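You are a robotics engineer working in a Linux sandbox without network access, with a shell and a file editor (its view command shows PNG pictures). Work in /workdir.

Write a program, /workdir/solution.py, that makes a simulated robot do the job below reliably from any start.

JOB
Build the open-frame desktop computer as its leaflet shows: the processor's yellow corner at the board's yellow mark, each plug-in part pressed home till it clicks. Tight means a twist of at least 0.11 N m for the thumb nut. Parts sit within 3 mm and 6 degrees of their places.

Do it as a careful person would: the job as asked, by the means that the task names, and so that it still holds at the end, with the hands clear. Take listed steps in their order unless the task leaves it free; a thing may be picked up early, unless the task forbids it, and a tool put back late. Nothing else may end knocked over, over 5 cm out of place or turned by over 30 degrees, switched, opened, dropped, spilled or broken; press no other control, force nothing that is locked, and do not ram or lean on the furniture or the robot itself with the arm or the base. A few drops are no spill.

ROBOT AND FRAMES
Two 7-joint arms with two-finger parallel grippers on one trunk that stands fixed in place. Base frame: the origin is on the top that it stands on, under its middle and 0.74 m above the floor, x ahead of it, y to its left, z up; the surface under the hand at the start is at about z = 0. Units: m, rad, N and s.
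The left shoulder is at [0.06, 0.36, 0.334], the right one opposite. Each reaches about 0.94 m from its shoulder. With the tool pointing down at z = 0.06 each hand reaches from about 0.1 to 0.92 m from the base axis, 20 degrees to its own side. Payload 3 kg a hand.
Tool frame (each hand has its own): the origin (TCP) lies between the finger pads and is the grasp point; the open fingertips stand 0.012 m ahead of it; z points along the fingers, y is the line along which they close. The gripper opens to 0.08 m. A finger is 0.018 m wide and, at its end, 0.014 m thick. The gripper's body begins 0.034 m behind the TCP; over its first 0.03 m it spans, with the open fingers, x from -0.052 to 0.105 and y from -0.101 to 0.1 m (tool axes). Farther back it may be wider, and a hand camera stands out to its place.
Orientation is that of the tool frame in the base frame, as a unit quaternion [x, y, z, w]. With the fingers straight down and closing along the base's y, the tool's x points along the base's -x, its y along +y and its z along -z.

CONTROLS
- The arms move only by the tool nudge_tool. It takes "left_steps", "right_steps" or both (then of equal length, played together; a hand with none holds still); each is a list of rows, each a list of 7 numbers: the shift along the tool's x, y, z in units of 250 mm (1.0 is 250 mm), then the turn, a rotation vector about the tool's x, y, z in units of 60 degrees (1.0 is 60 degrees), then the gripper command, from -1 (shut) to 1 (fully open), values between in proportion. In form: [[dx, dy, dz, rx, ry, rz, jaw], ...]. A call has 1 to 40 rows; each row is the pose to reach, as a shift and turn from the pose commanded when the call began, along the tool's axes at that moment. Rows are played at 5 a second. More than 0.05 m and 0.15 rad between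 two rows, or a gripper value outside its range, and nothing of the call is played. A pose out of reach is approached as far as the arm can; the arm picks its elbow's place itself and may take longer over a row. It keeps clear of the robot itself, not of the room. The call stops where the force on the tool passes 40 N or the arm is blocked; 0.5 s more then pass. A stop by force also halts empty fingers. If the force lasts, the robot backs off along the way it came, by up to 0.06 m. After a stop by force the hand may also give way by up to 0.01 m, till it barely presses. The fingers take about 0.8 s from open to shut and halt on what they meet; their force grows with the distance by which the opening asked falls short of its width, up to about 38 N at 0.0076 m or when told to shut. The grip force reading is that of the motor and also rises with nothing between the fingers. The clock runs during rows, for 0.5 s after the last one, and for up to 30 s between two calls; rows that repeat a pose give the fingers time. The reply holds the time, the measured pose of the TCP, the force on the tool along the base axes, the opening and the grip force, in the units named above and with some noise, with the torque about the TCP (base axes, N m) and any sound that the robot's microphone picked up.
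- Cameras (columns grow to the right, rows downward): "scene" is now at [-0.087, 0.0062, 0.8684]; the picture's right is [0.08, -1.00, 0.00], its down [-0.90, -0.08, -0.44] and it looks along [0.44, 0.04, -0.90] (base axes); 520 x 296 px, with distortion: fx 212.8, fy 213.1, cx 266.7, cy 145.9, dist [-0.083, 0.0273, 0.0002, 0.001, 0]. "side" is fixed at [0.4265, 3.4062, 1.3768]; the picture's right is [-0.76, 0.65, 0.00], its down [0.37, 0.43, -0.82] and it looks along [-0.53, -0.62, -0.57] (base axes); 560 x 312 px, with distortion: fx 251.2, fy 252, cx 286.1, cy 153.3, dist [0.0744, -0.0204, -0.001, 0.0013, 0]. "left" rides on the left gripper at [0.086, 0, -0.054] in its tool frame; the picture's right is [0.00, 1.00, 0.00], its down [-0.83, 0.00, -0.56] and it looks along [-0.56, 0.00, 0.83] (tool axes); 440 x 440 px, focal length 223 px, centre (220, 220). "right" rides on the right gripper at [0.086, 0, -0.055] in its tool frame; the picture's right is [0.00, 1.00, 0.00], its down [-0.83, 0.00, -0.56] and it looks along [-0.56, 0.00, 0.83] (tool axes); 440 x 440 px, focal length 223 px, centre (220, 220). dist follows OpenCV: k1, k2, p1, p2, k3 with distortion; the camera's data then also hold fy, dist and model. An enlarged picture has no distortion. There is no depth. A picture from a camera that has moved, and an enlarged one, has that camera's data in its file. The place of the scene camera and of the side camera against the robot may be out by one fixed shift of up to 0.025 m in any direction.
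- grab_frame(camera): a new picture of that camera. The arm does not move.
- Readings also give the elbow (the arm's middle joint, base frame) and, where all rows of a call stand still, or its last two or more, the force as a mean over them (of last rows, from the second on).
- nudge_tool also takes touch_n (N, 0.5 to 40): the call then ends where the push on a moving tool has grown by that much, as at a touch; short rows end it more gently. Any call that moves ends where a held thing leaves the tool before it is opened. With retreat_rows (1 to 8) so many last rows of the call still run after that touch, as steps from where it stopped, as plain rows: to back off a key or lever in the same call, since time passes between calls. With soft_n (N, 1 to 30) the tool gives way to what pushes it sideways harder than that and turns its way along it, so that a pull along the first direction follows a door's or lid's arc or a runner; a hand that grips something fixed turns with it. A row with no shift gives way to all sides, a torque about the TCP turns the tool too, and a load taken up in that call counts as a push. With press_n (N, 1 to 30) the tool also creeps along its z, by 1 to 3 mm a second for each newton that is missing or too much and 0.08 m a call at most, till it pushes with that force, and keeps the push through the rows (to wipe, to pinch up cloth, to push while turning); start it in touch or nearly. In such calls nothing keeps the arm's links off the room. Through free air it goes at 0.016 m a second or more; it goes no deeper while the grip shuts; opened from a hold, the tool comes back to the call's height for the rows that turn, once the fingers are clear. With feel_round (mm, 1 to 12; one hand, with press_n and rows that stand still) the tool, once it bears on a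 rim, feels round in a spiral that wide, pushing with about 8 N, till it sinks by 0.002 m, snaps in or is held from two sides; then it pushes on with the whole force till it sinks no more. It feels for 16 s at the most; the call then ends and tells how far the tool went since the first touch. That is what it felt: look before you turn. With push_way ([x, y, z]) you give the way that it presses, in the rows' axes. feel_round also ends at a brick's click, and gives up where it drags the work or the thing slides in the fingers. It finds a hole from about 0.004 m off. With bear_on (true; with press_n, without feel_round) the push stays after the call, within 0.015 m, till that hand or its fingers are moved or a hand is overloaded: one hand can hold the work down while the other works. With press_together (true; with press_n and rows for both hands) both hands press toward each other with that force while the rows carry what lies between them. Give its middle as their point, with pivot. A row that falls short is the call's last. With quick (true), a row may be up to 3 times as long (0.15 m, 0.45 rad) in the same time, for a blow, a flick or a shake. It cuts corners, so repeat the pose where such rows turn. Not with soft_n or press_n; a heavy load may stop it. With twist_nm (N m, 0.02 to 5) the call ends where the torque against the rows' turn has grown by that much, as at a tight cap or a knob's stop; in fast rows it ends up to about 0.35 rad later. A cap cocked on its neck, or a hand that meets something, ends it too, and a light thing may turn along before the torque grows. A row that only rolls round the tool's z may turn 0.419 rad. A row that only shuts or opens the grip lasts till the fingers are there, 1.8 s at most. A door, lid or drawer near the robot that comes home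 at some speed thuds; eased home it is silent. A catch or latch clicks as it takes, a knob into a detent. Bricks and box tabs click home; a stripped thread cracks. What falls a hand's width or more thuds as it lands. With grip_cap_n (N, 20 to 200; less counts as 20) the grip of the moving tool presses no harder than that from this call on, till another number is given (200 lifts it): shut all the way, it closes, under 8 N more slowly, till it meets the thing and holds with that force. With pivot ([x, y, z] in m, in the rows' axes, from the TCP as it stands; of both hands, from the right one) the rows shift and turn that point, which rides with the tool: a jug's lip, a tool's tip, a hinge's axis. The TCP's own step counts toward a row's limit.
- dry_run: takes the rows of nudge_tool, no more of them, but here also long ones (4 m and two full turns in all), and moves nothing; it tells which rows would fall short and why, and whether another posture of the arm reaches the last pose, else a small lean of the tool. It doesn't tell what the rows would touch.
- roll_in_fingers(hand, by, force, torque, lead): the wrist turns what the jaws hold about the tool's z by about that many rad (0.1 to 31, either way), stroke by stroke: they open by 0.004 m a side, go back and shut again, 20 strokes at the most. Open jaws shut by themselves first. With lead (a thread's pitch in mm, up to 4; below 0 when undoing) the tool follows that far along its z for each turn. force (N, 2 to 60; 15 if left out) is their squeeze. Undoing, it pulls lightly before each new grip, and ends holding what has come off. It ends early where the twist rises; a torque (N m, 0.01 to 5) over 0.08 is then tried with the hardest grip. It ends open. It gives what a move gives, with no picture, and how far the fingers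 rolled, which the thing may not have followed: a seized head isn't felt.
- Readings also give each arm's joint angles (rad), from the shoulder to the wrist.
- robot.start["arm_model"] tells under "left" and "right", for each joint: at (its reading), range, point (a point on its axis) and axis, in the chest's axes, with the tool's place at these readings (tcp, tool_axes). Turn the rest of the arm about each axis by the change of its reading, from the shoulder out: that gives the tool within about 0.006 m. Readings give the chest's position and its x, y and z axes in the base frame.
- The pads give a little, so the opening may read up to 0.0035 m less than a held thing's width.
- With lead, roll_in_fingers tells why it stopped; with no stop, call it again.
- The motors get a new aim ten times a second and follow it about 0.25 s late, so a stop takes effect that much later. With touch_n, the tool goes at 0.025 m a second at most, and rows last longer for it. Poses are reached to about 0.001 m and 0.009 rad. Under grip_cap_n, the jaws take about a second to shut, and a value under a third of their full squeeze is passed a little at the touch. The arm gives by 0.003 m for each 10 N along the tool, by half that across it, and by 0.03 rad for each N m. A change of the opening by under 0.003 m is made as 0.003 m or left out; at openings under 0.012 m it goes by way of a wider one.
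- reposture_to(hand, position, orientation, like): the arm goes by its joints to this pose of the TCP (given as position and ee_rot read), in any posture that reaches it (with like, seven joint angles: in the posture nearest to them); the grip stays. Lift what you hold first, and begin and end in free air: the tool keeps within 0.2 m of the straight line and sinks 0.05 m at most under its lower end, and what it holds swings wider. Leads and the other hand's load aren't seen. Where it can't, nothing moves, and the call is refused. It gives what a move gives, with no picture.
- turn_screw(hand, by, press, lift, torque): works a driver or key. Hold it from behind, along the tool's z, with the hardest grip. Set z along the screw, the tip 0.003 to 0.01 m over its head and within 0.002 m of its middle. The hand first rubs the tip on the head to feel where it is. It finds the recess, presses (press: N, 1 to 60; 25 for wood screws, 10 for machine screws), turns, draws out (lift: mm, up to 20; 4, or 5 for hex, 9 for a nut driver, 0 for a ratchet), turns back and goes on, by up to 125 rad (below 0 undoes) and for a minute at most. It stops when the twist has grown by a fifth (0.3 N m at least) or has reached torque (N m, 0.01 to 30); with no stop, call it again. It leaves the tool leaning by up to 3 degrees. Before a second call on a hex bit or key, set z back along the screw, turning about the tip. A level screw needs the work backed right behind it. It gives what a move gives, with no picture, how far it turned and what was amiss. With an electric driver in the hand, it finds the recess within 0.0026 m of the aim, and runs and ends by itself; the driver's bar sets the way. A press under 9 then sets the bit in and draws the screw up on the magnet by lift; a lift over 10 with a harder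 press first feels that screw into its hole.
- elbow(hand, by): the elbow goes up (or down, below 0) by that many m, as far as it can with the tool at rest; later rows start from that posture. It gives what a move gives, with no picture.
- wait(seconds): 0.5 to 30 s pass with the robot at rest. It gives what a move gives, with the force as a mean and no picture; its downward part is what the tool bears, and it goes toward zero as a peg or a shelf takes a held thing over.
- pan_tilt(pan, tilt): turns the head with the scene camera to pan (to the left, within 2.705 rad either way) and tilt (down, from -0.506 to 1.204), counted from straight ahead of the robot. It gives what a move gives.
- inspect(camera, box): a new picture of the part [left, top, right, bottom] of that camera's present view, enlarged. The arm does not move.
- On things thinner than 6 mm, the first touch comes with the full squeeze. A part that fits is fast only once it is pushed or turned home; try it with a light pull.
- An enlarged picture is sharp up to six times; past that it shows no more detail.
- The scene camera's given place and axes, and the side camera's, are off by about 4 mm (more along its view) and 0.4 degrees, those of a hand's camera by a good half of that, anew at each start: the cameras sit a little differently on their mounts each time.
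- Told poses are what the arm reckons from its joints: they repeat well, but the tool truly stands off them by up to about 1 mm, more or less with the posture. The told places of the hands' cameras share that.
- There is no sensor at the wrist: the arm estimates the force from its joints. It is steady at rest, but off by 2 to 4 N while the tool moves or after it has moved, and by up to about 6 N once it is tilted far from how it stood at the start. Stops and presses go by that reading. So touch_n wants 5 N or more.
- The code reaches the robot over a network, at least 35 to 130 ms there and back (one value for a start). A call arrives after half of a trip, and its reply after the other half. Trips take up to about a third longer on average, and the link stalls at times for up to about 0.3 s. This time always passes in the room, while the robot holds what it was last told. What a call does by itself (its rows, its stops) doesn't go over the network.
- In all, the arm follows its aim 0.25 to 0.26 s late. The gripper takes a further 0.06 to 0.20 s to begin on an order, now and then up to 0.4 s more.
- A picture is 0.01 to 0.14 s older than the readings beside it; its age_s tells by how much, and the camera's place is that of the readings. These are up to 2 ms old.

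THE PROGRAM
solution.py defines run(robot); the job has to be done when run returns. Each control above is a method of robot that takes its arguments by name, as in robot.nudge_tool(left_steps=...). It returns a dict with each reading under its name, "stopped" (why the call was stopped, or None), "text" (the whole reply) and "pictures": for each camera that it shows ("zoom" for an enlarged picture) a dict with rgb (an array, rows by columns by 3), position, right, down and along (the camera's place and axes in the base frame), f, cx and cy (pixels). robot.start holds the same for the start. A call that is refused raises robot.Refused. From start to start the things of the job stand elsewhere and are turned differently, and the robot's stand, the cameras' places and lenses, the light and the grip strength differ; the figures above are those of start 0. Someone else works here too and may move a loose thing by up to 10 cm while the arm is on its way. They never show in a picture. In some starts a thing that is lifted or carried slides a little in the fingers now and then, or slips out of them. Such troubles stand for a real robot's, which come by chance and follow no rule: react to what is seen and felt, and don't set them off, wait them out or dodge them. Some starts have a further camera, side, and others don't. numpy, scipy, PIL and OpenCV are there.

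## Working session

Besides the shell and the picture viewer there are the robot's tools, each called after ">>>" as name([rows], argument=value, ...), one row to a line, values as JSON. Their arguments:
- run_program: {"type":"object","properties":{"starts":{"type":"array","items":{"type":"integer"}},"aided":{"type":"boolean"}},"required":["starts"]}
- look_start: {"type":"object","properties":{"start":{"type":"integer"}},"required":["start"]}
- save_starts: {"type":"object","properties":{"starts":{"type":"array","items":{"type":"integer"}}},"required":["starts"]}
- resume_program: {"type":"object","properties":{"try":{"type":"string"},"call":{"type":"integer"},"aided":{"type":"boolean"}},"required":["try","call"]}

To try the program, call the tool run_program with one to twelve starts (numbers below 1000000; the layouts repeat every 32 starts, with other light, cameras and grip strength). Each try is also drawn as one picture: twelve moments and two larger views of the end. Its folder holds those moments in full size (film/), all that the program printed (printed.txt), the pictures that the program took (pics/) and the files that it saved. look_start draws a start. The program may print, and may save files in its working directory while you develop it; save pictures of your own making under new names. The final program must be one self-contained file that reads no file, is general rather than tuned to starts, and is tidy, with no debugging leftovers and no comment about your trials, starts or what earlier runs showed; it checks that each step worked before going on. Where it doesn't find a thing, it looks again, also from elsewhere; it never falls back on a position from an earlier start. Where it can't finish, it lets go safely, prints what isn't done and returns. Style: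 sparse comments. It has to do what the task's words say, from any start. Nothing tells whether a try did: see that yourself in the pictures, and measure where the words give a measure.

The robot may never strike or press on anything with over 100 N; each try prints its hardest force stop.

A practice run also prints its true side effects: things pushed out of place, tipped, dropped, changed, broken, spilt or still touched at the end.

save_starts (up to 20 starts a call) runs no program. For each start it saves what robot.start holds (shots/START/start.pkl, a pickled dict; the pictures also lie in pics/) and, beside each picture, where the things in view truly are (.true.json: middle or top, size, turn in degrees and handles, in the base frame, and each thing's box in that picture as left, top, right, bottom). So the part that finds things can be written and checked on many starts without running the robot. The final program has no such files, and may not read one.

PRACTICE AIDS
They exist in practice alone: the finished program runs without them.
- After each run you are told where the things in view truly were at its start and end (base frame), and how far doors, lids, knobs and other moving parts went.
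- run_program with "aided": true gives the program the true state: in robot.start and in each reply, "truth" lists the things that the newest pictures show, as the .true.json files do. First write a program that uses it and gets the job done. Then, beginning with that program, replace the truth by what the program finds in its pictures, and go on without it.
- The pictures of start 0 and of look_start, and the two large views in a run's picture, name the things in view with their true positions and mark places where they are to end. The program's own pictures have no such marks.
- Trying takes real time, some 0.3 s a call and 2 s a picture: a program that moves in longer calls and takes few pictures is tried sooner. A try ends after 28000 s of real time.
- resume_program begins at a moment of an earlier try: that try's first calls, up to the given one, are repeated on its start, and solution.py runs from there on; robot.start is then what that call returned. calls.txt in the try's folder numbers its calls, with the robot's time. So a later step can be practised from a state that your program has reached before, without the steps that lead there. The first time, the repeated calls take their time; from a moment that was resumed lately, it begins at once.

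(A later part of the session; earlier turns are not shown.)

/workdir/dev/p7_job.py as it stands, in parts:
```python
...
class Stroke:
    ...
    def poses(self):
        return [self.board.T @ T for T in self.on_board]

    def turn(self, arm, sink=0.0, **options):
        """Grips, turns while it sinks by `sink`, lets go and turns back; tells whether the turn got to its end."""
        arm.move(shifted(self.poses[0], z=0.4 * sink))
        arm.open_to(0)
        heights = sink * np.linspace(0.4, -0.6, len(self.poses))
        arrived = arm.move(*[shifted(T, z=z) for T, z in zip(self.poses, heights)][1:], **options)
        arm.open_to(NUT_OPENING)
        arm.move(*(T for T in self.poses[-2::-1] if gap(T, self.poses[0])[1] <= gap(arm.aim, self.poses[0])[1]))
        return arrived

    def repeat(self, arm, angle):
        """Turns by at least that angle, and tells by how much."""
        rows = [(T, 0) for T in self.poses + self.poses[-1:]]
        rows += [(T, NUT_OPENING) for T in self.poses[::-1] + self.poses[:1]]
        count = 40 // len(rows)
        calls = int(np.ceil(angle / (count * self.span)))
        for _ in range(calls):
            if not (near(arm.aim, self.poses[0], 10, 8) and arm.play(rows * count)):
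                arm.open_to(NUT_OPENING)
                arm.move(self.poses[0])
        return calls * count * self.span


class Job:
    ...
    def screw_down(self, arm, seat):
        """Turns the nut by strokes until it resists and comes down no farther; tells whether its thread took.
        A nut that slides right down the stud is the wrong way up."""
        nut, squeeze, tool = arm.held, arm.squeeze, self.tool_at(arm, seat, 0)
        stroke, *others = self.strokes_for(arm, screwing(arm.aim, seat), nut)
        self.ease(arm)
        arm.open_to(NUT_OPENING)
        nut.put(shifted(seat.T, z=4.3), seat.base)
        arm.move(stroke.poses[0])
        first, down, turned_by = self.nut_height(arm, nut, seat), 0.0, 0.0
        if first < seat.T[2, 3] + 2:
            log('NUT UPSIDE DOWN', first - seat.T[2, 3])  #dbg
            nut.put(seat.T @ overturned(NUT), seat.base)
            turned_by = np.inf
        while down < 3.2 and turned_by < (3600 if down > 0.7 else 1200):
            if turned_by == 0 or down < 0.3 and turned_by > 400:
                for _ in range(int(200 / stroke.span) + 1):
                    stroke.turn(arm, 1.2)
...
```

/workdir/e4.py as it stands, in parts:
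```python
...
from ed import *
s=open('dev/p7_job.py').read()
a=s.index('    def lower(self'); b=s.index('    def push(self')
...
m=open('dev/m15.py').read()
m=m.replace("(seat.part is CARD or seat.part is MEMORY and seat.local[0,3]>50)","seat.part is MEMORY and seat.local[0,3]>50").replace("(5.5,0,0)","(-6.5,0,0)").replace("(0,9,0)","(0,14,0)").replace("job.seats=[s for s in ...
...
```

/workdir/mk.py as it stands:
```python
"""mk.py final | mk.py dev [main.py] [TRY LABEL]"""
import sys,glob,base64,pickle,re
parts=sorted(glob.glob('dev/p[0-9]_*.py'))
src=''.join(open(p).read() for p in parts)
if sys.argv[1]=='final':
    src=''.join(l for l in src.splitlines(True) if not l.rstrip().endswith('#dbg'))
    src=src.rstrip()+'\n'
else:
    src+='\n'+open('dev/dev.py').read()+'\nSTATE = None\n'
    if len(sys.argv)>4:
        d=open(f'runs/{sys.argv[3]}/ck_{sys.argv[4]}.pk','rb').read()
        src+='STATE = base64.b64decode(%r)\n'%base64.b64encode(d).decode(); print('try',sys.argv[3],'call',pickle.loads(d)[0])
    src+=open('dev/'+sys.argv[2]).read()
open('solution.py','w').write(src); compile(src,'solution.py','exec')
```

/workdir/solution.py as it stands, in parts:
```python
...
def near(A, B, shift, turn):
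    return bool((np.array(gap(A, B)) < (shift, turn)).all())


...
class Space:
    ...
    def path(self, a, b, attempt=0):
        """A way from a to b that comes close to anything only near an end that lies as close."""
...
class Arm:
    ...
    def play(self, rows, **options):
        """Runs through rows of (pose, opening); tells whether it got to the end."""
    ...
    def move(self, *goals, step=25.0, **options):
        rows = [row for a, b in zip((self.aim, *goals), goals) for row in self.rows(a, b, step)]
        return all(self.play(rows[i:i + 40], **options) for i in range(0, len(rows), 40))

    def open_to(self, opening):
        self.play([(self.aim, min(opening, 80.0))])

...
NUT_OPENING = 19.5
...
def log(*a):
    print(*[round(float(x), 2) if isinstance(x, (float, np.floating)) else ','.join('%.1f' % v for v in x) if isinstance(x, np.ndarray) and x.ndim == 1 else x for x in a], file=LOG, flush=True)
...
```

```bash
cd /workdir; grep -n "main board" runs/058_start44/log.txt | head -20 | cut -c1-200; awk '/^arc/{n++} n==1' runs/058_start44/log.txt | grep -v "^#.*twist_nm" | head -50 | cut -c1-220; ls runs/058_start44/pics | grep zoom.png | tr '\n' ' ' | cut -c1-2000
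```

```text
5:overview [('frame', np.float64(1.03), array([212.91, -10.94,   0.  ,  -0.01,   0.01, -89.87])), ('main board', np.float64(0.9), array([238.32, 225.88,  23.  ,  -0.  ,  -0.  , -91.99])), ('card holde
7:survey main board 0.47 250.8,226.9,22.8,-0.0,0.0,-90.9 252.9,225.5,23.0,-0.0,-0.0,-92.0
103:MAKE ROOM main board
104:plan main board 2.54 right grip -72.7,2.4,20.0,180.0,0.0,90.0 depth 22 open 40.7 254.4,299.5,42.8,-180.0,0.0,-0.9 None
105:locate main board 0.56 0.15 250.4,226.5,23.1,-0.0,-0.0,-90.8 moved -0.4,-0.3,0.3,-0.0,0.0,0.1
106:locate main board 0.57 0.21 250.4,226.4,23.6,0.3,-0.3,-90.7 moved -0.0,-0.1,0.4,-0.3,-0.3,0.1
109:regard main board 0.59 0.1,-0.0,0.5,-0.2 0.59 0.0,-0.0,0.6,-0.2 
110:PUT DOWN main board
112:LOST main board 520.3,-460.2,3.7,0.1,-0.5,29.1
117:FOUND main board 0.87 520.7,-460.1,2.7,-0.0,-0.0,29.1 520.7,-460.1,16.2
137:plan main board 2.13 right grip -72.7,2.4,20.0,180.0,0.0,90.0 depth 22 open 40.7 456.0,-493.3,22.7,180.0,0.0,119.1 None
138:locate main board 0.64 0.08 520.4,-460.4,3.7,0.4,-0.1,29.1 moved -0.3,-0.4,1.0,0.4,0.1,-0.1
139:locate main board 0.61 0.14 520.2,-460.4,3.5,0.2,-0.3,29.2 moved -0.3,0.0,-0.2,-0.0,-0.2,0.1
142:regard main board 0.58 -0.0,-0.1,0.3,-0.2 0.58 -0.1,-0.1,0.5,-0.2 
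144:regard main board 0.57 0.0,0.0,0.0,0.1 0.58 -0.0,0.0,0.1,0.0 
146:regard main board 0.55 0.1,0.0,-0.0,0.0 0.56 0.1,-0.0,-0.1,0.0 
arc [((-4, 0), np.int64(-26), np.int64(22)), ((-4, 0), np.int64(-26), np.int64(22)), ((-4, -12), np.int64(-22), np.int64(24))] (np.int64(-48), np.int64(56)) 149.0,63.7,45.1,180.0,0.0,-40.0
  nut seen 0.72 -0.1,-0.4,0.4
  nut seen 0.72 -0.0,-0.1,-0.4
strokes 176.0 0.78
  nut seen 0.69 -0.1,-0.2,-0.8
strokes 352.0 1.13
  nut seen 0.69 -0.0,-0.1,-1.0
strokes 528.0 1.37
  nut seen 0.7 -0.1,-0.2,-1.3
strokes 704.0 1.65
  nut seen 0.7 -0.1,-0.5,-1.6
strokes 880.0 1.97
  nut seen 0.7 -0.1,-0.3,-1.8
strokes 1056.0 2.19
  nut seen 0.67 -0.1,-0.2,-2.0
strokes 1232.0 2.38
  nut seen 0.67 -0.1,-0.3,-2.3
strokes 1408.0 2.64
  nut seen 0.64 -0.1,-0.2,-2.5
strokes 1584.0 2.89
  nut seen 0.63 -0.1,-0.4,-2.9
strokes 1760.0 3.27
  nut seen 0.66 0.0,0.1,-3.2
  nut seen 0.62 -0.1,-0.5,-3.0
tighten .......XXX -0.22
  nut seen 0.37 0.2,0.7,5.2
base 0.44 -2.1,0.0,-0.6 223.8,-12.5,28.0,-89.3
  nut seen 0.41 0.3,0.8,5.0
nut end -4.06 5.28 N 42.7 t 1030.9
== checkpoint 3 call 634 t 1033.7 real 683
plan thumb nut 6.19 left grip 0.0,0.0,14.0,180.0,0.0,180.0 depth 8 open 32.0 457.1,198.6,14.0,180.0,0.0,140.0 None
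locate thumb nut 0.53 0.37 458.1,198.0,-1.7,0.0,0.0,-40.0 moved 1.0,-0.6,-1.8,0.0,0.0,-0.0
locate thumb nut 0.54 0.38 457.5,197.5,0.1,0.0,-0.0,-40.0 moved -0.5,-0.5,1.8,-0.0,-0.0,0.0
room 2.86
width 14.8 for 16.0 N 42.4 -0.3,-0.4,-0.2
regard thumb nut 0.76 0.1,0.0,-0.0,-0.0 0.76 0.1,0.0,-0.1,-0.0 
base 0.52 0.9,-1.0,2.0 224.4,-13.2,30.0,-89.5
regard thumb nut 0.75 -0.0,0.0,0.0,-0.0 0.74 -0.0,0.0,0.0,-0.0 
base 0.41 -0.0,0.3,-1.3 224.0,-12.6,28.7,-89.8
stud 0.79 -0.5,1.2
regard thumb nut 0.76 0.1,-0.0,-0.1,-0.0 0.76 0.1,-0.0,-0.1,-0.0 
rise 0.0 depth 7.5
above 0 0 -0.0,-0.1,12.5,0.0,0.1,-0.0 cmd -0.0,0.0
#670 nudge_tool {'touch_n': 7} z 47.0 F 0.5,3.2,-0.1 Mz 0.03 w 14.6 stopped in row 6 (left hand): TOUCH (on line)
lowered 0 0 0.5,-0.3,4.2,0.0,0.1,-0.3 1.2
006_zoom.png 009_zoom.png 014_zoom.png 017_zoom.png 019_zoom.png 020_zoom.png 025_zoom.png 028_zoom.png 032_zoom.png 035_zoom.png 039_zoom.png 045_zoom.png 048_zoom.png 052_zoom.png 055_zoom.png 059_zoom.png 062_zoom.png 067_zoom.png 071_zoom.png 074_zoom.png 078_zoom.png 081_zoom.png 084_zoom.png 088_zoom.png 091_zoom.png 095_zoom.png 100_zoom.png 1019_zoom.png 1025_zoom.png 103_zoom.png 1058_zoom.png 1064_zoom.png 1066_zoom.png 1079_zoom.png 107_zoom.png 1084_zoom.png 1091_zoom.png 1095_zoom.png 1097_zoom.png 1101_zoom.png 1103_zoom.png 1105_zoom.png 110_zoom.png 1115_zoom.png 1133_zoom.png 1137_zoom.png 113_zoom.png 1140_zoom.png 1143_zoom.png 1146_zoom.png 117_zoom.png 1189_zoom.png 1193_zoom.png 120_zoom.png 1210_zoom.png 1214_zoom.png 1216_zoom.png 124_zoom.png 127_zoom.png 132_zoom.png 136_zoom.png 139_zoom.png 142_zoom.png 148_zoom.png 152_zoom.png 155_zoom.png 158_zoom.png 161_zoom.png 165_zoom.png 172_zoom.png 177_zoom.png 201_zoom.png 205_zoom.png 208_zoom.png 215_zoom.png 219_zoom.png 228_zoom.png 232_zoom.png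 234_zoom.png 238_zoom.png 240_zoom.png 242_zoom.png 256_zoom.png 260_zoom.png 267_zoom.png 271_zoom.png 273_zoom.png 277_zoom.png 279_zoom.png 281_zoom.png 294_zoom.png 298_zoom.png 306_zoom.png 310_zoom.png 312_zoom.png 316_zoom.png 318_zoom.png 320_zoom.png 336_zoom.png 340_zoom.png 348_zoom.png 360_zoom.png 363_zoom.png 366_zoom.png 373_zoom.png 377_zoom.png 385_zoom.png 391_zoom.png 393_zoom.png 397_zoom.png 399_zoom.png 401_zoom.png 418_zoom.png 422_zoom.png 430_zoom.png 435_zoom.png 437_zoom.png 441_zoom.png 443_zoom.png 456_zoom.png 460_zoom.png 467_zoom.png 471_zoom.png 473_zoom.png 477_zoom.png 479_zoom.png 481_zoom.png 500_zoom.png 557_zoom.png 561_zoom.png 566_zoom.png 570_zoom.png 575_zoom.png 579_zoom.png 584_zoom.png 588_zoom.png 593_zoom.png 597_zoom.png 651_zoom.png 659_zoom.png 681_zoom.png 684_zoom.png 687_zoom.png 697_zoom.png 702_zoom.png 709_zoom.png 713_zoom.png 715_zoom.png 719_zoom.png 721_zoom.png 723_zoom.png 733_zoom.png 
```

```bash
cd /workdir; python3 - <<'E'
import glob
from PIL import Image, ImageDraw
n=[500,588,597,651,659,681,684,687]
M=Image.new('RGB',(4*330,2*330))
for k,p in enumerate(n):
    M.paste(Image.open(f'/workdir/runs/058_start44/pics/{p}_zoom.png').resize((330,330)),(330*(k%4),330*(k//4))); ImageDraw.Draw(M).text((330*(k%4)+3,330*(k//4)+3),str(p),fill='yellow')
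M.save('/tmp/m.png')
E
grep -n "out of reach" runs/058_start44/log.txt runs/058_start50/log.txt | cut -c1-300; sed -n 88,103p runs/058_start44/log.txt | cut -c1-200
```

```text
runs/058_start44/log.txt:32:#157 nudge_tool {'touch_n': 25} z 31.6 F 4.1,0.9,-0.7 Mz 0.36 w 10.1 left hand out of reach, approached as far as the arm can: row 2 (row 2: the arm would meet the robot's body; short by 0.016 m and 0.0 rad)
runs/058_start44/log.txt:34:#159 nudge_tool {'touch_n': 14} z 31.6 F 4.1,0.9,-0.6 Mz 0.36 w 10.1 left hand out of reach, approached as far as the arm can: row 1 (row 1: the arm would meet the robot's body; short by 0.01 m and 0.0 rad)
runs/058_start44/log.txt:38:#161 nudge_tool {'touch_n': 14} z 31.6 F 4.1,0.9,-0.6 Mz 0.36 w 10.1 left hand out of reach, approached as far as the arm can: row 1 (row 1: the arm would meet the robot's body; short by 0.01 m and 0.0 rad)
runs/058_start50/log.txt:192:#660 nudge_tool {'touch_n': 14} z 176.5 F 1.1,0.0,-0.9 Mz -0.06 w 14.9 right hand out of reach, approached as far as the arm can: row 2 (row 2: the arm would meet the other arm; short by 0.008 m and 0.0 rad)
runs/058_start50/log.txt:204:#685 nudge_tool {} z 47.6 F 1.5,1.9,0.3 Mz -0.07 w 19.7 right hand out of reach, approached as far as the arm can: row 2 (row 2: the arm would meet the robot's body; short by 0.001 m and 0.14 rad)
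runs/058_start50/log.txt:206:#688 nudge_tool {} z 47.6 F 1.5,2.1,0.4 Mz -0.06 w 19.7 right hand out of reach, approached as far as the arm can: row 1 (row 1: the arm would meet the robot's body; short by 0.0 m and 0.087 rad)
runs/058_start50/log.txt:207:#690 nudge_tool {} z 47.5 F 1.5,2.2,0.4 Mz -0.06 w 14.9 right hand out of reach, approached as far as the arm can: row 1 (row 1: the arm would meet the robot's body; short by 0.001 m and 0.087 rad)
width 10.9 for 12.0 N 42.0 -0.1,-0.1,-0.2
regard spacer 0.74 -0.2,0.0,-0.2,-0.0 0.73 0.1,0.0,-0.4,-0.0 
base 0.67 1.7,-2.0,0.1 227.8,-12.9,0.0,-90.0
regard spacer 0.72 0.2,0.1,0.0,-0.0 0.72 0.1,0.1,0.1,-0.0 
base 0.46 -0.1,-0.3,-0.7 227.6,-13.2,-0.7,-90.0
stud 0.73 -0.5,-0.3
regard spacer 0.76 -0.0,-0.0,-0.0,-0.0 0.75 -0.0,-0.0,-0.0,-0.0 
rise 0.0 depth 10.5
above 0 0 0.2,-0.1,29.3,0.2,0.1,0.0 cmd -0.0,0.0
#288 nudge_tool {'touch_n': 7} z 27.3 F 0.3,1.8,0.2 Mz 0.21 w 10.9 stopped in row 17 (left hand): TOUCH (on line)
lowered 0 0 0.2,0.3,0.9,0.0,0.1,0.0 -0.1
== checkpoint 6 call 292 t 356.1 real 264
pinches 
excess inf 5 rough inf
pinches 1.8,1.8,1.8,2.0,1.8,2.2,1.8,1.9,1.8,1.9,2.3,1.7,2.6,2.0,1.7,2.7,1.8,2.8,1.9,1.7,1.9,1.8,3.0,2.8
MAKE ROOM main board
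```

View /tmp/m.png

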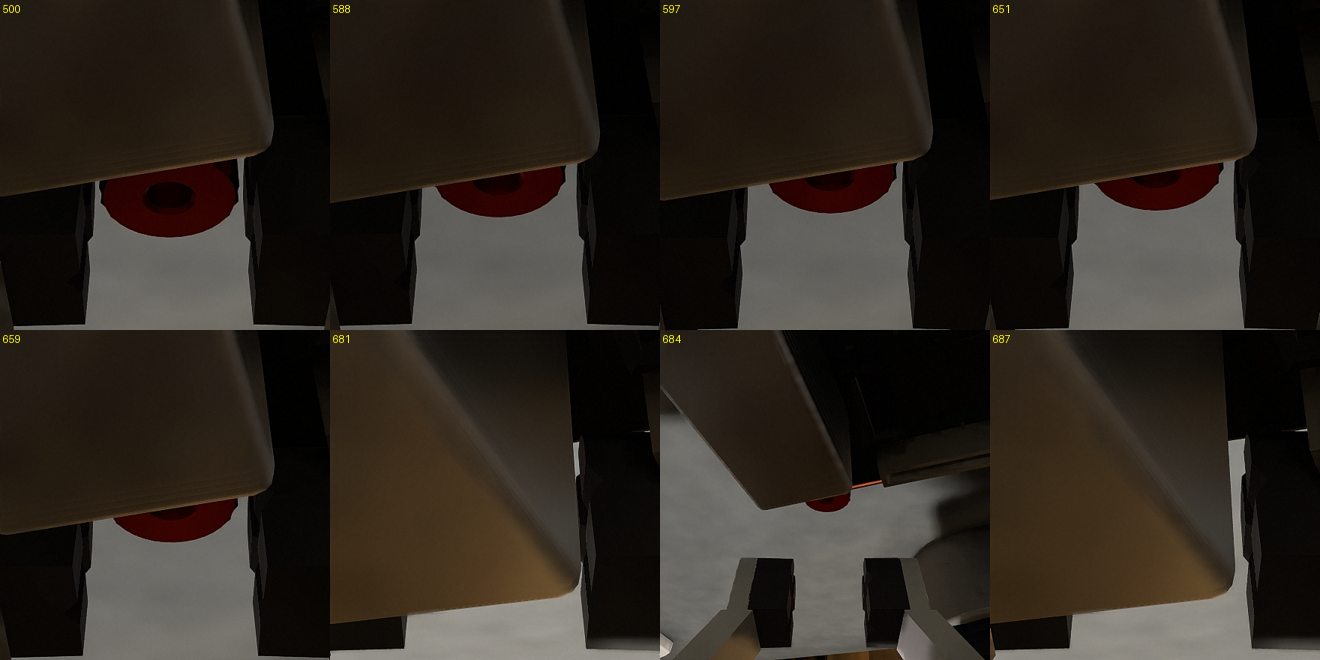

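```bash
cd /workdir; sed -n 186,240p runs/058_start50/log.txt | cut -c1-260; grep -A3 "dry_run" runs/058_start50/full.txt | grep -v "^--" | grep "dry_run\|fall short\|in reach" | cut -c1-260 | head -24
```

```text
width 14.9 for 16.0 N 33.8 -0.4,0.1,-0.0
regard thumb nut 0.73 -0.1,0.1,-0.0,-0.0 0.73 -0.0,0.1,-0.1,-0.0 
base 0.6 2.9,-0.0,0.8 213.2,88.5,29.6,-9.7
regard thumb nut 0.72 -0.0,-0.1,0.0,-0.0 0.72 -0.0,-0.1,0.1,-0.0 
#657 reposture_to REFUSED it found no way there; nothing moved
#659 reposture_to REFUSED it found no way there; nothing moved
#660 nudge_tool {'touch_n': 14} z 176.5 F 1.1,0.0,-0.9 Mz -0.06 w 14.9 right hand out of reach, approached as far as the arm can: row 2 (row 2: the arm would meet the other arm; short by 0.008 m and 0.0 rad)
glide failed right 151.2,176.0,176.1,-180.0,0.0,60.3 False
base 0.56 -0.6,0.4,-0.1 212.4,88.8,29.5,-9.9
regard thumb nut 0.76 0.1,0.1,0.0,-0.0 0.76 0.0,0.1,0.1,-0.0 
base 0.56 -0.1,0.1,0.2 212.3,88.9,29.7,-9.8
stud 0.86 -0.9,0.6
regard thumb nut 0.77 -0.0,-0.0,0.0,-0.0 0.77 -0.0,-0.0,0.0,-0.0 
rise 0.0 depth 7.5
above 0 0 0.1,-0.2,12.5,0.1,0.1,-0.0 cmd 0.0,0.0
#676 nudge_tool {'touch_n': 7} z 47.3 F 1.2,1.7,1.1 Mz -0.05 w 14.9 stopped in row 7 (right hand): TOUCH (on line)
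lowered 0 0 0.2,-0.2,3.5,0.1,0.1,-0.0 -0.2
arc [((4, 12), np.int64(-26), np.int64(60)), ((4, 12), np.int64(-26), np.int64(60)), ((2, 0), np.int64(0), np.int64(40))] (np.int64(-56), np.int64(44)) 149.5,177.3,46.2,180.0,0.0,90.2
#685 nudge_tool {} z 47.6 F 1.5,1.9,0.3 Mz -0.07 w 19.7 right hand out of reach, approached as far as the arm can: row 2 (row 2: the arm would meet the robot's body; short by 0.001 m and 0.14 rad)
  nut seen 0.76 -0.1,-0.0,-0.3
#688 nudge_tool {} z 47.6 F 1.5,2.1,0.4 Mz -0.06 w 19.7 right hand out of reach, approached as far as the arm can: row 1 (row 1: the arm would meet the robot's body; short by 0.0 m and 0.087 rad)
#690 nudge_tool {} z 47.5 F 1.5,2.2,0.4 Mz -0.06 w 14.9 right hand out of reach, approached as far as the arm can: row 1 (row 1: the arm would meet the robot's body; short by 0.001 m and 0.087 rad)
  nut seen 0.72 0.1,0.1,-1.1
strokes 240.0 0.82
  nut seen 0.74 0.3,0.1,-1.3
strokes 480.0 0.96
  nut seen 0.76 0.5,0.2,-1.8
strokes 720.0 1.48
  nut seen 0.73 0.0,0.0,-1.9
strokes 960.0 1.58
  nut seen 0.74 0.1,0.0,-2.4
strokes 1200.0 2.04
  nut seen 0.74 0.1,0.1,-3.1
strokes 1440.0 2.74
  nut seen 0.72 -0.1,-0.0,-3.3
strokes 1680.0 2.94
  nut seen 0.74 0.1,0.0,-3.8
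strokes 1920.0 3.53
#742 nudge_tool {'twist_nm': 0.23729999999999998} z 46.2 F 0.5,-0.4,1.1 Mz 0.1 w 14.6 
#747 nudge_tool {'twist_nm': 0.23729999999999998} z 46.1 F 2.1,1.4,0.7 Mz 0.11 w 14.9 
#752 nudge_tool {'twist_nm': 0.23729999999999998} z 46.1 F 1.4,0.8,0.1 Mz 0.01 w 13.8 stopped in row 6 (right hand): the torque grew by the amount asked; the commanded pose is now the measured one
#757 nudge_tool {'twist_nm': 0.23729999999999998} z 46.4 F 0.8,1.0,-0.3 Mz -0.05 w 14.0 stopped in row 7 (right hand): the torque grew by the amount asked; the commanded pose is now the measured one
#762 nudge_tool {'twist_nm': 0.23729999999999998} z 46.3 F 1.3,3.2,-0.4 Mz -0.02 w 13.8 stopped in row 7 (right hand): the torque grew by the amount asked; the commanded pose is now the measured one
  nut seen 0.72 0.1,0.1,-4.1
  nut seen 0.74 -0.1,-0.0,-4.6
tighten ..XXX 0.55
#775 nudge_tool {'twist_nm': 0.23729999999999998} z 46.5 F 2.6,0.3,-0.9 Mz -0.06 w 14.9 
#780 nudge_tool {'twist_nm': 0.23729999999999998} z 46.2 F 0.8,-1.3,1.7 Mz -0.04 w 14.9 stopped in row 5 (right hand): the torque grew by the amount asked; the commanded pose is now the measured one
#785 nudge_tool {'twist_nm': 0.23729999999999998} z 46.3 F 0.8,0.7,1.4 Mz 0.14 w 14.0 stopped in row 12 (right hand): the torque grew by the amount asked; the commanded pose is now the measured one
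#790 nudge_tool {'twist_nm': 0.23729999999999998} z 46.4 F 0.4,0.0,-0.1 Mz 0.15 w 14.3 stopped in row 12 (right hand): the torque grew by the amount asked; the commanded pose is now the measured one
  nut seen 0.73 -0.2,-0.1,-4.3
  nut seen 0.73 0.1,0.0,-4.6
tighten .XXX 0.26
  nut seen 0.73 0.1,0.0,-4.5
nut end 4.23 3.98 N 33.9 t 1410.6
#418 dry_run {'left_steps': ([0.0, -0.002, 0.017, -0.003, -0.003, -0.933, -1.0], 15)} 
left hand would fall short: row 13, 14, 15 (row 13: the arm would meet the robot's body; short by 0.0 m and 0.087 rad; no clear posture reaches the last pose from here; it does with the tool turned by [-0.035, 0.262, 0.0] rad about the base axes)
#419 dry_run {'left_steps': ([0.0, -0.002, 0.017, -0.004, 0.001, 0.933, -1.0], 15)} 
every row is in reach
#420 dry_run {'left_steps': ([0.006, -0.01, 0.018, -0.101, -0.187, -0.93, -1.0], 15)} 
left hand would fall short: row 14, 15 (row 14: the arm would meet the robot's body; short by 0.0 m and 0.07 rad; no clear posture reaches the last pose from here; it does with the tool turned by [-0.035, 0.262, -0.052] rad about the base axes)
#421 dry_run {'left_steps': ([0.006, 0.006, 0.018, 0.093, -0.183, 0.93, -1.0], 15)} 
every row is in reach
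#422 dry_run {'left_steps': ([-0.005, 0.006, 0.018, 0.095, 0.18, -0.93, -1.0], 15)} 
left hand would fall short: row 10, 11, 12, 13, 14, 15 (row 10: the arm would meet the robot's body; short by 0.0 m and 0.052 rad; no clear posture reaches the last pose from here; it does with the tool turned by [-0.035, 0.262, 0.052] rad about the base axes)
#423 dry_run {'left_steps': ([-0.005, -0.01, 0.018, -0.102, 0.184, 0.929, -1.0], 15)} 
every row is in reach
#424 dry_run {'left_steps': ([0.009, -0.016, 0.02, -0.166, -0.31, -0.923, -1.0], 15)} 
every row is in reach
#425 dry_run {'left_steps': ([0.009, 0.012, 0.02, 0.159, -0.306, 0.924, -1.0], 15)} 
every row is in reach
#426 dry_run {'left_steps': ([-0.009, 0.012, 0.02, 0.16, 0.303, -0.924, -1.0], 15)} 
left hand would fall short: row 9, 10, 11, 12, 13, 14, 15 (row 9: the arm would meet the robot's body; short by 0.0 m and 0.087 rad; no clear posture reaches the last pose from here; it does with the tool turned by [-0.035, 0.244, 0.087] rad about the base axe
#427 dry_run {'left_steps': ([-0.009, -0.016, 0.02, -0.167, 0.307, 0.923, -1.0], 15)} 
every row is in reach
#677 dry_run {'right_steps': ([0.001, -0.001, 0.004, -0.004, -0.0, -0.933, -1.0], 15)} 
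right hand would fall short: row 2, 3, 4, 5, 6, 7, 8, 9, 10, 11, 12, 13, 14, 15 (row 2: the arm would meet the robot's body; short by 0.0 m and 0.052 rad; another posture of the arm reaches the last pose)
#678 dry_run {'right_steps': ([0.001, -0.001, 0.004, -0.002, 0.003, 0.933, -1.0], 15)} 
right hand would fall short: row 14, 15 (row 14: the arm would meet the robot's body; short by 0.0 m and 0.105 rad; no clear posture reaches the last pose from here; it does with the tool turned by [0.209, 0.14, 0.0] rad about the base axes)
```

```bash
cd /workdir; cat > /tmp/e.py <<'E'
import sys; sys.path.insert(0,'dev'); from ed import *
sub('p7_job.py',("""    def turn(self, arm, sink=0.0, **options):
""","""    def begin(self, arm):
        \"\"\"Goes to the first pose; the stroke is cut short while that is out of reach.\"\"\"
        while not arm.move(self.poses[0]) and 'out of reach' in arm.text and len(self.on_board) > 2:
            self.span -= self.span / (len(self.on_board) - 1)
            del self.on_board[0]
            log('CUT', self.span)  #dbg

    def turn(self, arm, sink=0.0, **options):
"""),("""        rows = [(T, 0) for T in self.poses + self.poses[-1:]]
        rows += [(T, NUT_OPENING) for T in self.poses[::-1] + self.poses[:1]]
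        count = 40 // len(rows)
        calls = int(np.ceil(angle / (count * self.span)))
        for _ in range(calls):
            if not (near(arm.aim, self.poses[0], 10, 8) and arm.play(rows * count)):
                arm.open_to(NUT_OPENING)
                arm.move(self.poses[0])
        return calls * count * self.span
""","""        done = 0.0
        while done < angle:
            rows = [(T, 0) for T in self.poses + self.poses[-1:]]
            rows += [(T, NUT_OPENING) for T in self.poses[::-1] + self.poses[:1]]
            count = 40 // len(rows)
            if not (near(arm.aim, self.poses[0], 10, 8) and arm.play(rows * count)):
                arm.open_to(NUT_OPENING)
                self.begin(arm)
            done += count * self.span
        return done
"""),("""        arm.move(stroke.poses[0])
        first,""","""        stroke.begin(arm)
        first,"""))
E
python3 /tmp/e.py; python3 mk.py final; python3 unused.py | grep -v 'unused local'; awk 'length>120' solution.py; sed -n '/^class Stroke/,/^class Job/p' solution.py; cp solution.py bak/final_c20b.py; cp -r dev bak/dev_c20b
```

```text
unused global run
class Stroke:
    """One turn of the hand round a nut, from the roll `low` to `high`."""

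    def __init__(self, board, tool, hold, low, high):
        self.board, self.low, self.high, self.span = board, low, high, high - low
        self.worth = min(self.span, 54) - max(0, 40 - self.span) - 1.5 * abs(hold[0]) - abs(hold[1]) / 1.5
        angles = np.linspace(low, high, int(self.span / (8.4 if any(hold) else 23.5)) + 2)
        self.on_board = [inv(board.T) @ tool @ pose(rz=angle) @ nut_hold(*hold) for angle in angles]

    @property
    def poses(self):
        return [self.board.T @ T for T in self.on_board]

    def begin(self, arm):
        """Goes to the first pose; the stroke is cut short while that is out of reach."""
        while not arm.move(self.poses[0]) and 'out of reach' in arm.text and len(self.on_board) > 2:
            self.span -= self.span / (len(self.on_board) - 1)
            del self.on_board[0]

    def turn(self, arm, sink=0.0, **options):
        """Grips, turns while it sinks by `sink`, lets go and turns back; tells whether the turn got to its end."""
        arm.move(shifted(self.poses[0], z=0.4 * sink))
        arm.open_to(0)
        heights = sink * np.linspace(0.4, -0.6, len(self.poses))
        arrived = arm.move(*[shifted(T, z=z) for T, z in zip(self.poses, heights)][1:], **options)
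        arm.open_to(NUT_OPENING)
        arm.move(*(T for T in self.poses[-2::-1] if gap(T, self.poses[0])[1] <= gap(arm.aim, self.poses[0])[1]))
        return arrived

    def repeat(self, arm, angle):
        """Turns by at least that angle, and tells by how much."""
        done = 0.0
        while done < angle:
            rows = [(T, 0) for T in self.poses + self.poses[-1:]]
            rows += [(T, NUT_OPENING) for T in self.poses[::-1] + self.poses[:1]]
            count = 40 // len(rows)
            if not (near(arm.aim, self.poses[0], 10, 8) and arm.play(rows * count)):
                arm.open_to(NUT_OPENING)
                self.begin(arm)
            done += count * self.span
        return done


class Job:
```

>>> run_program(starts=[216,210,204,195,206,215,199,194])

```text
start 216: the program ran to its end; ended at 2559 s after 1558 calls; force stops 0; side effects: none; picture: runs/059_start216/film.png
truly, at the start (base frame, m): open computer frame middle [0.27, -0.117, 0.019], turned -79.0 degrees; main board middle [0.304, 0.118, 0.036], turned -83.0 degrees; brass spacer middle [0.499, 0.08, 0.007], turned -27.0 degrees; processor middle [0.44, 0.083, 0.002], turned 1.0 degrees; memory module middle [0.346, -0.292, 0.026], turned -90.0 degrees; memory module middle [0.346, -0.33, 0.026], turned -90.0 degrees; graphics card middle [0.303, -0.553, 0.014], turned -53.0 degrees; wireless card middle [0.384, -0.465, 0.025], turned -90.0 degrees; power module middle [0.371, -0.375, 0.029], turned -90.0 degrees; drive module middle [0.52, -0.457, 0.007], turned -178.0 degrees; heat sink middle [0.483, -0.132, 0.02], turned -96.0 degrees; cooling fan middle [0.478, -0.266, 0.007], turned -93.0 degrees; computer leaflet middle [0.633, -0.11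, 0.133], turned -90.0 degrees; card holder middle [0.311, -0.38, 0.01], turned -90.0 degrees; processor block middle [0.481, -0.03, 0.007], turned -90.0 degrees
truly, at the end (base frame, m): open computer frame middle [0.268, -0.118, 0.019], turned -80.0 degrees; main board middle [0.268, -0.119, 0.042], turned -80.0 degrees; brass spacer middle [0.207, -0.207, 0.019], turned 4.0 degrees; processor middle [0.278, -0.107, 0.034], turned -80.0 degrees; thumb nut middle [0.356, -0.179, 0.034], turned -169.0 degrees; thumb nut middle [0.207, -0.207, 0.034], turned -115.0 degrees; thumb nut middle [0.329, -0.03, 0.034], turned 127.0 degrees; memory module middle [0.278, -0.153, 0.048], turned -80.0 degrees; memory module middle [0.282, -0.174, 0.048], turned -80.0 degrees; graphics card middle [0.192, -0.138, 0.067], turned -80.0 degrees; wireless card middle [0.332, -0.071, 0.047], turned -80.0 degrees; boot stick middle [0.34, -0.11, 0.054], turned -80.0 degrees; power module middle [0.286, -0.195, 0.052], turned -80.0 degrees; power button module middle [0.236, -0.202, 0.043], turned -79.0 degrees; drive module middle [0.219, -0.113, 0.038], turned -80.0 degrees; heat sink middle [0.278, -0.107, 0.056], turned -80.0 degrees
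The computer is built.

start 210: the program ran to its end; ended at 2946 s after 1770 calls; force stops 0; side effects: none; picture: runs/059_start210/film.png
truly, at the start (base frame, m): open computer frame middle [0.213, 0.089, 0.019], turned -9.0 degrees; main board middle [0.32, 0.356, 0.036], turned -85.0 degrees; brass spacer middle [0.448, 0.352, 0.007], turned -158.0 degrees; brass spacer middle [0.519, 0.451, 0.007], turned -147.0 degrees; brass spacer middle [0.52, 0.358, 0.007], turned -23.0 degrees; processor middle [0.477, 0.3, 0.002], turned -14.0 degrees; thumb nut middle [0.493, 0.417, 0.005], turned 89.0 degrees; thumb nut middle [0.43, 0.165, 0.005], turned -78.0 degrees; memory module middle [0.298, -0.139, 0.026], turned -98.0 degrees; memory module middle [0.293, -0.177, 0.026], turned -98.0 degrees; graphics card middle [0.078, -0.187, 0.014], turned -39.0 degrees; boot stick middle [0.265, -0.309, 0.03], turned -98.0 degrees; power module middle [0.312, -0.225, 0.029], turned -98.0 degrees; power button module middle [0.266, -0.215, 0.016], turned 6.0 degrees; drive module middle [0.531, -0.141, 0.007], turned -118.0 degrees; heat sink middle [0.426, 0.078, 0.02], turned -97.0 degrees
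truly, at the end (base frame, m): open computer frame middle [0.211, 0.088, 0.019], turned -9.0 degrees; main board middle [0.211, 0.088, 0.042], turned -9.0 degrees; brass spacer middle [0.148, 0.175, 0.019], turned -157.0 degrees; brass spacer middle [0.298, 0.152, 0.019], turned -153.0 degrees; brass spacer middle [0.274, 0.001, 0.019], turned -81.0 degrees; processor middle [0.203, 0.101, 0.034], turned -9.0 degrees; thumb nut middle [0.298, 0.151, 0.034], turned 51.0 degrees; thumb nut middle [0.274, 0.001, 0.034], turned 168.0 degrees; thumb nut middle [0.124, 0.025, 0.034], turned -168.0 degrees; memory module middle [0.247, 0.086, 0.048], turned -9.0 degrees; memory module middle [0.268, 0.083, 0.048], turned -9.0 degrees; graphics card middle [0.204, 0.01, 0.067], turned -9.0 degrees; boot stick middle [0.227, 0.159, 0.053], turned -9.0 degrees; power module middle [0.288, 0.08, 0.052], turned -10.0 degrees; power button module middle [0.279, 0.031, 0.044], turned -10.0 degrees; drive module middle [0.19, 0.044, 0.038], turned 171.0 degrees
The graphics card slipped out of the fingers; looking for it.
The computer is built.

start 204: the program ran to its end; ended at 3083 s after 1792 calls; force stops 3, the hardest at 40 N; side effects: none; picture: runs/059_start204/film.png
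truly, at the start (base frame, m): open computer frame middle [0.226, -0.012, 0.019], turned -90.0 degrees; main board middle [0.251, 0.226, 0.036], turned -91.0 degrees; processor middle [0.41, -0.017, 0.016], turned 5.0 degrees; memory module middle [0.29, -0.186, 0.026], turned -90.0 degrees; memory module middle [0.29, -0.224, 0.026], turned -90.0 degrees; graphics card middle [0.287, -0.47, 0.01], turned 0.0 degrees; boot stick middle [0.281, -0.359, 0.03], turned -90.0 degrees; power module middle [0.315, -0.269, 0.029], turned -90.0 degrees; power button module middle [0.005, -0.236, 0.008], turned -126.0 degrees; drive module middle [0.499, -0.291, 0.007], turned -150.0 degrees; heat sink middle [0.46, 0.341, 0.02], turned -121.0 degrees; cooling fan middle [0.399, -0.111, 0.007], turned -99.0 degrees; computer leaflet middle [0.583, -0.01, 0.133], turned -90.0 degrees; processor block middle [0.422, 0.0, 0.007], turned -54.0 degrees
truly, at the end (base frame, m): open computer frame middle [0.223, -0.009, 0.019], turned -90.0 degrees; main board middle [0.223, -0.009, 0.042], turned -90.0 degrees; processor middle [0.235, 0.0, 0.034], turned -90.0 degrees; thumb nut middle [0.148, -0.086, 0.034], turned -22.0 degrees; thumb nut middle [0.3, -0.085, 0.034], turned 99.0 degrees; thumb nut middle [0.298, 0.067, 0.034], turned -97.0 degrees; memory module middle [0.227, -0.045, 0.048], turned -90.0 degrees; memory module middle [0.227, -0.066, 0.048], turned -90.0 degrees; graphics card middle [0.145, -0.015, 0.067], turned -90.0 degrees; wireless card middle [0.295, 0.027, 0.047], turned -90.0 degrees; boot stick middle [0.296, -0.013, 0.053], turned -90.0 degrees; power module middle [0.227, -0.087, 0.052], turned -90.0 degrees; power button module middle [0.177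, -0.085, 0.044], turned -90.0 degrees; drive module middle [0.176, 0.005, 0.038], turned 90.0 degrees; heat sink middle [0.235, 0.001, 0.056], turned -90.0 degrees; cooling fan middle [0.235, 0.001, 0.077], turned -90.0 degrees
The computer is built.

start 195: the program ran to its end; ended at 2995 s after 1849 calls; force stops 1, the hardest at 40 N; side effects: none; picture: runs/059_start195/film.png
truly, at the start (base frame, m): open computer frame middle [0.298, 0.05, 0.019], turned -87.0 degrees; main board middle [0.3, 0.276, 0.036], turned -91.0 degrees; brass spacer middle [0.445, 0.435, 0.007], turned 63.0 degrees; processor middle [0.438, 0.289, 0.002], turned -105.0 degrees; thumb nut middle [0.572, 0.31, 0.005], turned 175.0 degrees; thumb nut middle [0.543, 0.356, 0.005], turned 123.0 degrees; memory module middle [0.34, -0.183, 0.026], turned -88.0 degrees; memory module middle [0.342, -0.221, 0.026], turned -88.0 degrees; graphics card middle [0.028, -0.186, 0.01], turned 154.0 degrees; power module middle [0.369, -0.264, 0.029], turned -88.0 degrees; drive module middle [0.482, -0.18, 0.007], turned -110.0 degrees; heat sink middle [0.475, 0.041, 0.02], turned -88.0 degrees; cooling fan middle [0.481, -0.078, 0.007], turned -104.0 degrees; computer leaflet middle [0.633, 0.04, 0.133], turned -90.0 degrees; processor block middle [0.481, 0.12, 0.007], turned -90.0 degrees
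truly, at the end (base frame, m): open computer frame middle [0.296, 0.051, 0.019], turned -87.0 degrees; main board middle [0.297, 0.05, 0.042], turned -87.0 degrees; brass spacer middle [0.377, -0.021, 0.019], turned 68.0 degrees; processor middle [0.308, 0.061, 0.034], turned -86.0 degrees; thumb nut middle [0.367, 0.131, 0.034], turned -19.0 degrees; thumb nut middle [0.376, -0.021, 0.034], turned 44.0 degrees; thumb nut middle [0.225, -0.029, 0.034], turned 37.0 degrees; memory module middle [0.303, 0.015, 0.048], turned -87.0 degrees; memory module middle [0.304, -0.006, 0.048], turned -87.0 degrees; graphics card middle [0.219, 0.04, 0.067], turned -87.0 degrees; wireless card middle [0.366, 0.09, 0.047], turned -86.0 degrees; boot stick middle [0.37, 0.05, 0.054], turned -87.0 degrees; power module middle [0.305, -0.026, 0.052], turned -87.0 degrees; power button module middle [0.255, -0.028, 0.044], turned 94.0 degrees; drive module middle [0.249, 0.061, 0.038], turned -87.0 degrees; heat sink middle [0.308, 0.061, 0.056], turned -87.0 degrees
The thumb nut slipped out of the fingers; looking for it.
The computer is built.

start 206: the program ran to its end; ended at 2652 s after 1639 calls; force stops 0; side effects: none; picture: runs/059_start206/film.png
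truly, at the start (base frame, m): open computer frame middle [0.353, 0.032, 0.019], turned -89.0 degrees; main board middle [0.324, 0.317, 0.036], turned -100.0 degrees; brass spacer middle [0.451, 0.327, 0.007], turned -130.0 degrees; brass spacer middle [0.487, 0.09, 0.007], turned -18.0 degrees; processor middle [0.507, 0.186, 0.01], turned 79.0 degrees; thumb nut middle [0.501, 0.268, 0.005], turned -143.0 degrees; thumb nut middle [0.519, 0.333, 0.005], turned -120.0 degrees; memory module middle [0.428, -0.138, 0.026], turned -93.0 degrees; memory module middle [0.425, -0.176, 0.026], turned -93.0 degrees; graphics card middle [0.242, -0.26, 0.014], turned -94.0 degrees; wireless card middle [0.456, -0.313, 0.025], turned -93.0 degrees; boot stick middle [0.408, -0.31, 0.03], turned -93.0 degrees; power module middle [0.448, -0.222, 0.029], turned -93.0 degrees; power button module middle [0.157, 0.117, 0.008], turned 72.0 degrees; drive module middle [0.547, -0.274, 0.007], turned 81.0 degrees; heat sink middle [0.594, 0.359, 0.02], turned 30.0 degrees
truly, at the end (base frame, m): open computer frame middle [0.352, 0.037, 0.019], turned -89.0 degrees; main board middle [0.352, 0.037, 0.042], turned -89.0 degrees; brass spacer middle [0.277, -0.041, 0.019], turned -139.0 degrees; brass spacer middle [0.426, 0.115, 0.019], turned -21.0 degrees; processor middle [0.364, 0.047, 0.034], turned -89.0 degrees; thumb nut middle [0.429, -0.037, 0.034], turned -129.0 degrees; thumb nut middle [0.426, 0.115, 0.034], turned 10.0 degrees; thumb nut middle [0.277, -0.04, 0.034], turned -146.0 degrees; memory module middle [0.356, 0.001, 0.048], turned -89.0 degrees; memory module middle [0.357, -0.02, 0.048], turned -89.0 degrees; graphics card middle [0.273, 0.03, 0.067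], turned -89.0 degrees; wireless card middle [0.423, 0.074, 0.047], turned -89.0 degrees; boot stick middle [0.425, 0.034, 0.053], turned -89.0 degrees; power module middle [0.357, -0.04, 0.052], turned -89.0 degrees; power button module middle [0.307, -0.04, 0.043], turned -89.0 degrees; drive module middle [0.305, 0.05, 0.038], turned 91.0 degrees
The heat sink slipped out of the fingers; looking for it.
The computer is built.

start 215: the program ran to its end; ended at 3433 s after 2093 calls; force stops 0; side effects: none; picture: runs/059_start215/film.png
truly, at the start (base frame, m): open computer frame middle [0.257, -0.159, 0.019], turned -179.0 degrees; main board middle [0.334, 0.054, 0.036], turned -88.0 degrees; processor middle [0.521, 0.04, 0.002], turned -1.0 degrees; memory module middle [0.334, -0.344, 0.026], turned -86.0 degrees; memory module middle [0.336, -0.382, 0.026], turned -86.0 degrees; graphics card middle [0.178, -0.509, 0.016], turned -39.0 degrees; wireless card middle [0.382, -0.514, 0.025], turned -86.0 degrees; boot stick middle [0.334, -0.517, 0.03], turned -86.0 degrees; power module middle [0.364, -0.425, 0.029], turned -86.0 degrees; power button module middle [0.62, -0.415, 0.008], turned 97.0 degrees; drive module middle [0.489, -0.365, 0.007], turned -55.0 degrees; heat sink middle [0.455, -0.238, 0.02], turned 17.0 degrees; cooling fan middle [0.533, -0.487, 0.007], turned 84.0 degrees; computer leaflet middle [0.681, -0.152, 0.133], turned -90.0 degrees; processor block middle [0.531, -0.08, 0.007], turned -90.0 degrees; card holder middle [0.304, -0.434, 0.01], turned -86.0 degrees
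truly, at the end (base frame, m): open computer frame middle [0.258, -0.158, 0.019], turned -180.0 degrees; main board middle [0.257, -0.158, 0.042], turned -180.0 degrees; processor middle [0.268, -0.169, 0.034], turned -180.0 degrees; thumb nut middle [0.334, -0.082, 0.034], turned -74.0 degrees; thumb nut middle [0.182, -0.234, 0.034], turned 15.0 degrees; thumb nut middle [0.334, -0.234, 0.034], turned 42.0 degrees; thumb nut middle [0.182, -0.082, 0.034], turned 37.0 degrees; memory module middle [0.334, -0.344, 0.026], turned -86.0 degrees; memory module middle [0.336, -0.382, 0.026], turned -86.0 degrees; graphics card middle [0.178, -0.509, 0.016], turned -39.0 degrees; wireless card middle [0.382, -0.514, 0.025], turned -86.0 degrees; boot stick middle [0.253, -0.231, 0.053], turned 0.0 degrees; power module middle [0.364, -0.425, 0.029], turned -86.0 degrees; power button module middle [0.62, -0.415, 0.008], turned 97.0 degrees; drive module middle [0.271, -0.111, 0.038], turned 0.0 degrees; heat sink middle [0.455, -0.238, 0.02], turned 17.0 degrees
Stopped: the wireless card was not found.
Not done: placing the wireless card, placing the heat sink, placing the fan, placing the memory module, placing the memory module, placing the power button, placing the power module, placing the graphics card.

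start 199: the program ran to its end; ended at 2649 s after 1715 calls; force stops 0; side effects: none; picture: runs/059_start199/film.png
truly, at the start (base frame, m): open computer frame middle [0.297, -0.141, 0.019], turned 1.0 degrees; main board middle [0.318, 0.131, 0.036], turned -95.0 degrees; brass spacer middle [0.442, 0.096, 0.007], turned 84.0 degrees; processor middle [0.484, -0.024, 0.016], turned -5.0 degrees; thumb nut middle [0.469, 0.216, 0.005], turned -104.0 degrees; thumb nut middle [0.484, 0.139, 0.005], turned 74.0 degrees; memory module middle [0.346, -0.292, 0.026], turned -90.0 degrees; memory module middle [0.346, -0.33, 0.026], turned -90.0 degrees; graphics card middle [0.394, -0.575, 0.01], turned -162.0 degrees; wireless card middle [0.384, -0.465, 0.025], turned -90.0 degrees; boot stick middle [0.336, -0.465, 0.03], turned -90.0 degrees; power module middle [0.371, -0.375, 0.029], turned -90.0 degrees; power button module middle [0.264, -0.365, 0.016], turned -52.0 degrees; drive module middle [0.544, -0.423, 0.007], turned -173.0 degrees; heat sink middle [0.476, -0.124, 0.02], turned -82.0 degrees; cooling fan middle [0.48, -0.23, 0.007], turned -90.0 degrees
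truly, at the end (base frame, m): open computer frame middle [0.295, -0.141, 0.019], turned 0.0 degrees; main board middle [0.295, -0.142, 0.042], turned 0.0 degrees; brass spacer middle [0.372, -0.216, 0.019], turned 72.0 degrees; brass spacer middle [0.219, -0.218, 0.019], turned 178.0 degrees; processor middle [0.285, -0.13, 0.034], turned 0.0 degrees; thumb nut middle [0.371, -0.217, 0.034], turned 129.0 degrees; thumb nut middle [0.371, -0.065, 0.034], turned 54.0 degrees; thumb nut middle [0.219, -0.218, 0.034], turned 78.0 degrees; thumb nut middle [0.219, -0.066, 0.034], turned -27.0 degrees; memory module middle [0.331, -0.138, 0.048], turned 0.0 degrees; memory module middle [0.352, -0.138, 0.048], turned 0.0 degrees; graphics card middle [0.301, -0.22, 0.067], turned 0.0 degrees; wireless card middle [0.259, -0.07, 0.047], turned 0.0 degrees; boot stick middle [0.299, -0.069, 0.054], turned 1.0 degrees; power module middle [0.372, -0.138, 0.052], turned 180.0 degrees; power button module middle [0.371, -0.188, 0.044], turned 1.0 degrees
The processor slipped out of the fingers; looking for it.
The processor slipped out of the fingers; looking for it.
The processor slipped out of the fingers; looking for it.
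The power module slipped out of the fingers; looking for it.
The computer is built.

start 194: the program ran to its end; ended at 2656 s after 1654 calls; force stops 0; side effects: none; picture: runs/059_start194/film.png
truly, at the start (base frame, m): open computer frame middle [0.271, -0.052, 0.019], turned 86.0 degrees; main board middle [0.34, 0.173, 0.036], turned -92.0 degrees; processor middle [0.484, 0.128, 0.002], turned 162.0 degrees; thumb nut middle [0.546, 0.248, 0.005], turned -82.0 degrees; memory module middle [0.41, -0.272, 0.026], turned -95.0 degrees; memory module middle [0.407, -0.31, 0.026], turned -95.0 degrees; graphics card middle [0.288, -0.475, 0.017], turned 29.0 degrees; boot stick middle [0.384, -0.444, 0.03], turned -95.0 degrees; power module middle [0.427, -0.357, 0.029], turned -95.0 degrees; power button module middle [0.138, -0.234, 0.008], turned 141.0 degrees; drive module middle [0.533, -0.275, 0.007], turned -107.0 degrees; heat sink middle [0.497, -0.149, 0.02], turned 111.0 degrees; cooling fan middle [0.638, -0.376, 0.007], turned 110.0 degrees; computer leaflet middle [0.686, -0.07, 0.133], turned -91.0 degrees; processor block middle [0.531, 0.02, 0.007], turned -90.0 degrees; card holder middle [0.367, -0.357, 0.01], turned -95.0 degrees
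truly, at the end (base frame, m): open computer frame middle [0.27, -0.051, 0.019], turned 85.0 degrees; main board middle [0.27, -0.051, 0.042], turned 84.0 degrees; brass spacer middle [0.353, 0.017, 0.019], turned -117.0 degrees; brass spacer middle [0.338, -0.134, 0.019], turned -159.0 degrees; processor middle [0.257, -0.06, 0.034], turned 85.0 degrees; thumb nut middle [0.187, -0.12, 0.034], turned 175.0 degrees; thumb nut middle [0.353, 0.017, 0.034], turned -84.0 degrees; thumb nut middle [0.338, -0.134, 0.034], turned -95.0 degrees; thumb nut middle [0.201, 0.032, 0.034], turned 82.0 degrees; memory module middle [0.27, -0.015, 0.048], turned 84.0 degrees; memory module middle [0.272, 0.006, 0.048], turned 84.0 degrees; graphics card middle [0.349, -0.054, 0.067], turned 84.0 degrees; wireless card middle [0.195, -0.079, 0.047], turned 84.0 degrees; boot stick middle [0.198, -0.04, 0.054], turned -96.0 degrees; power module middle [0.274, 0.026, 0.053], turned -96.0 degrees; power button module middle [0.324, 0.02, 0.043], turned -95.0 degrees
The spacer slipped out of the fingers; looking for it.
The thumb nut slipped out of the fingers; looking for it.
The memory module slipped out of the fingers; looking for it.
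The computer is built.
```

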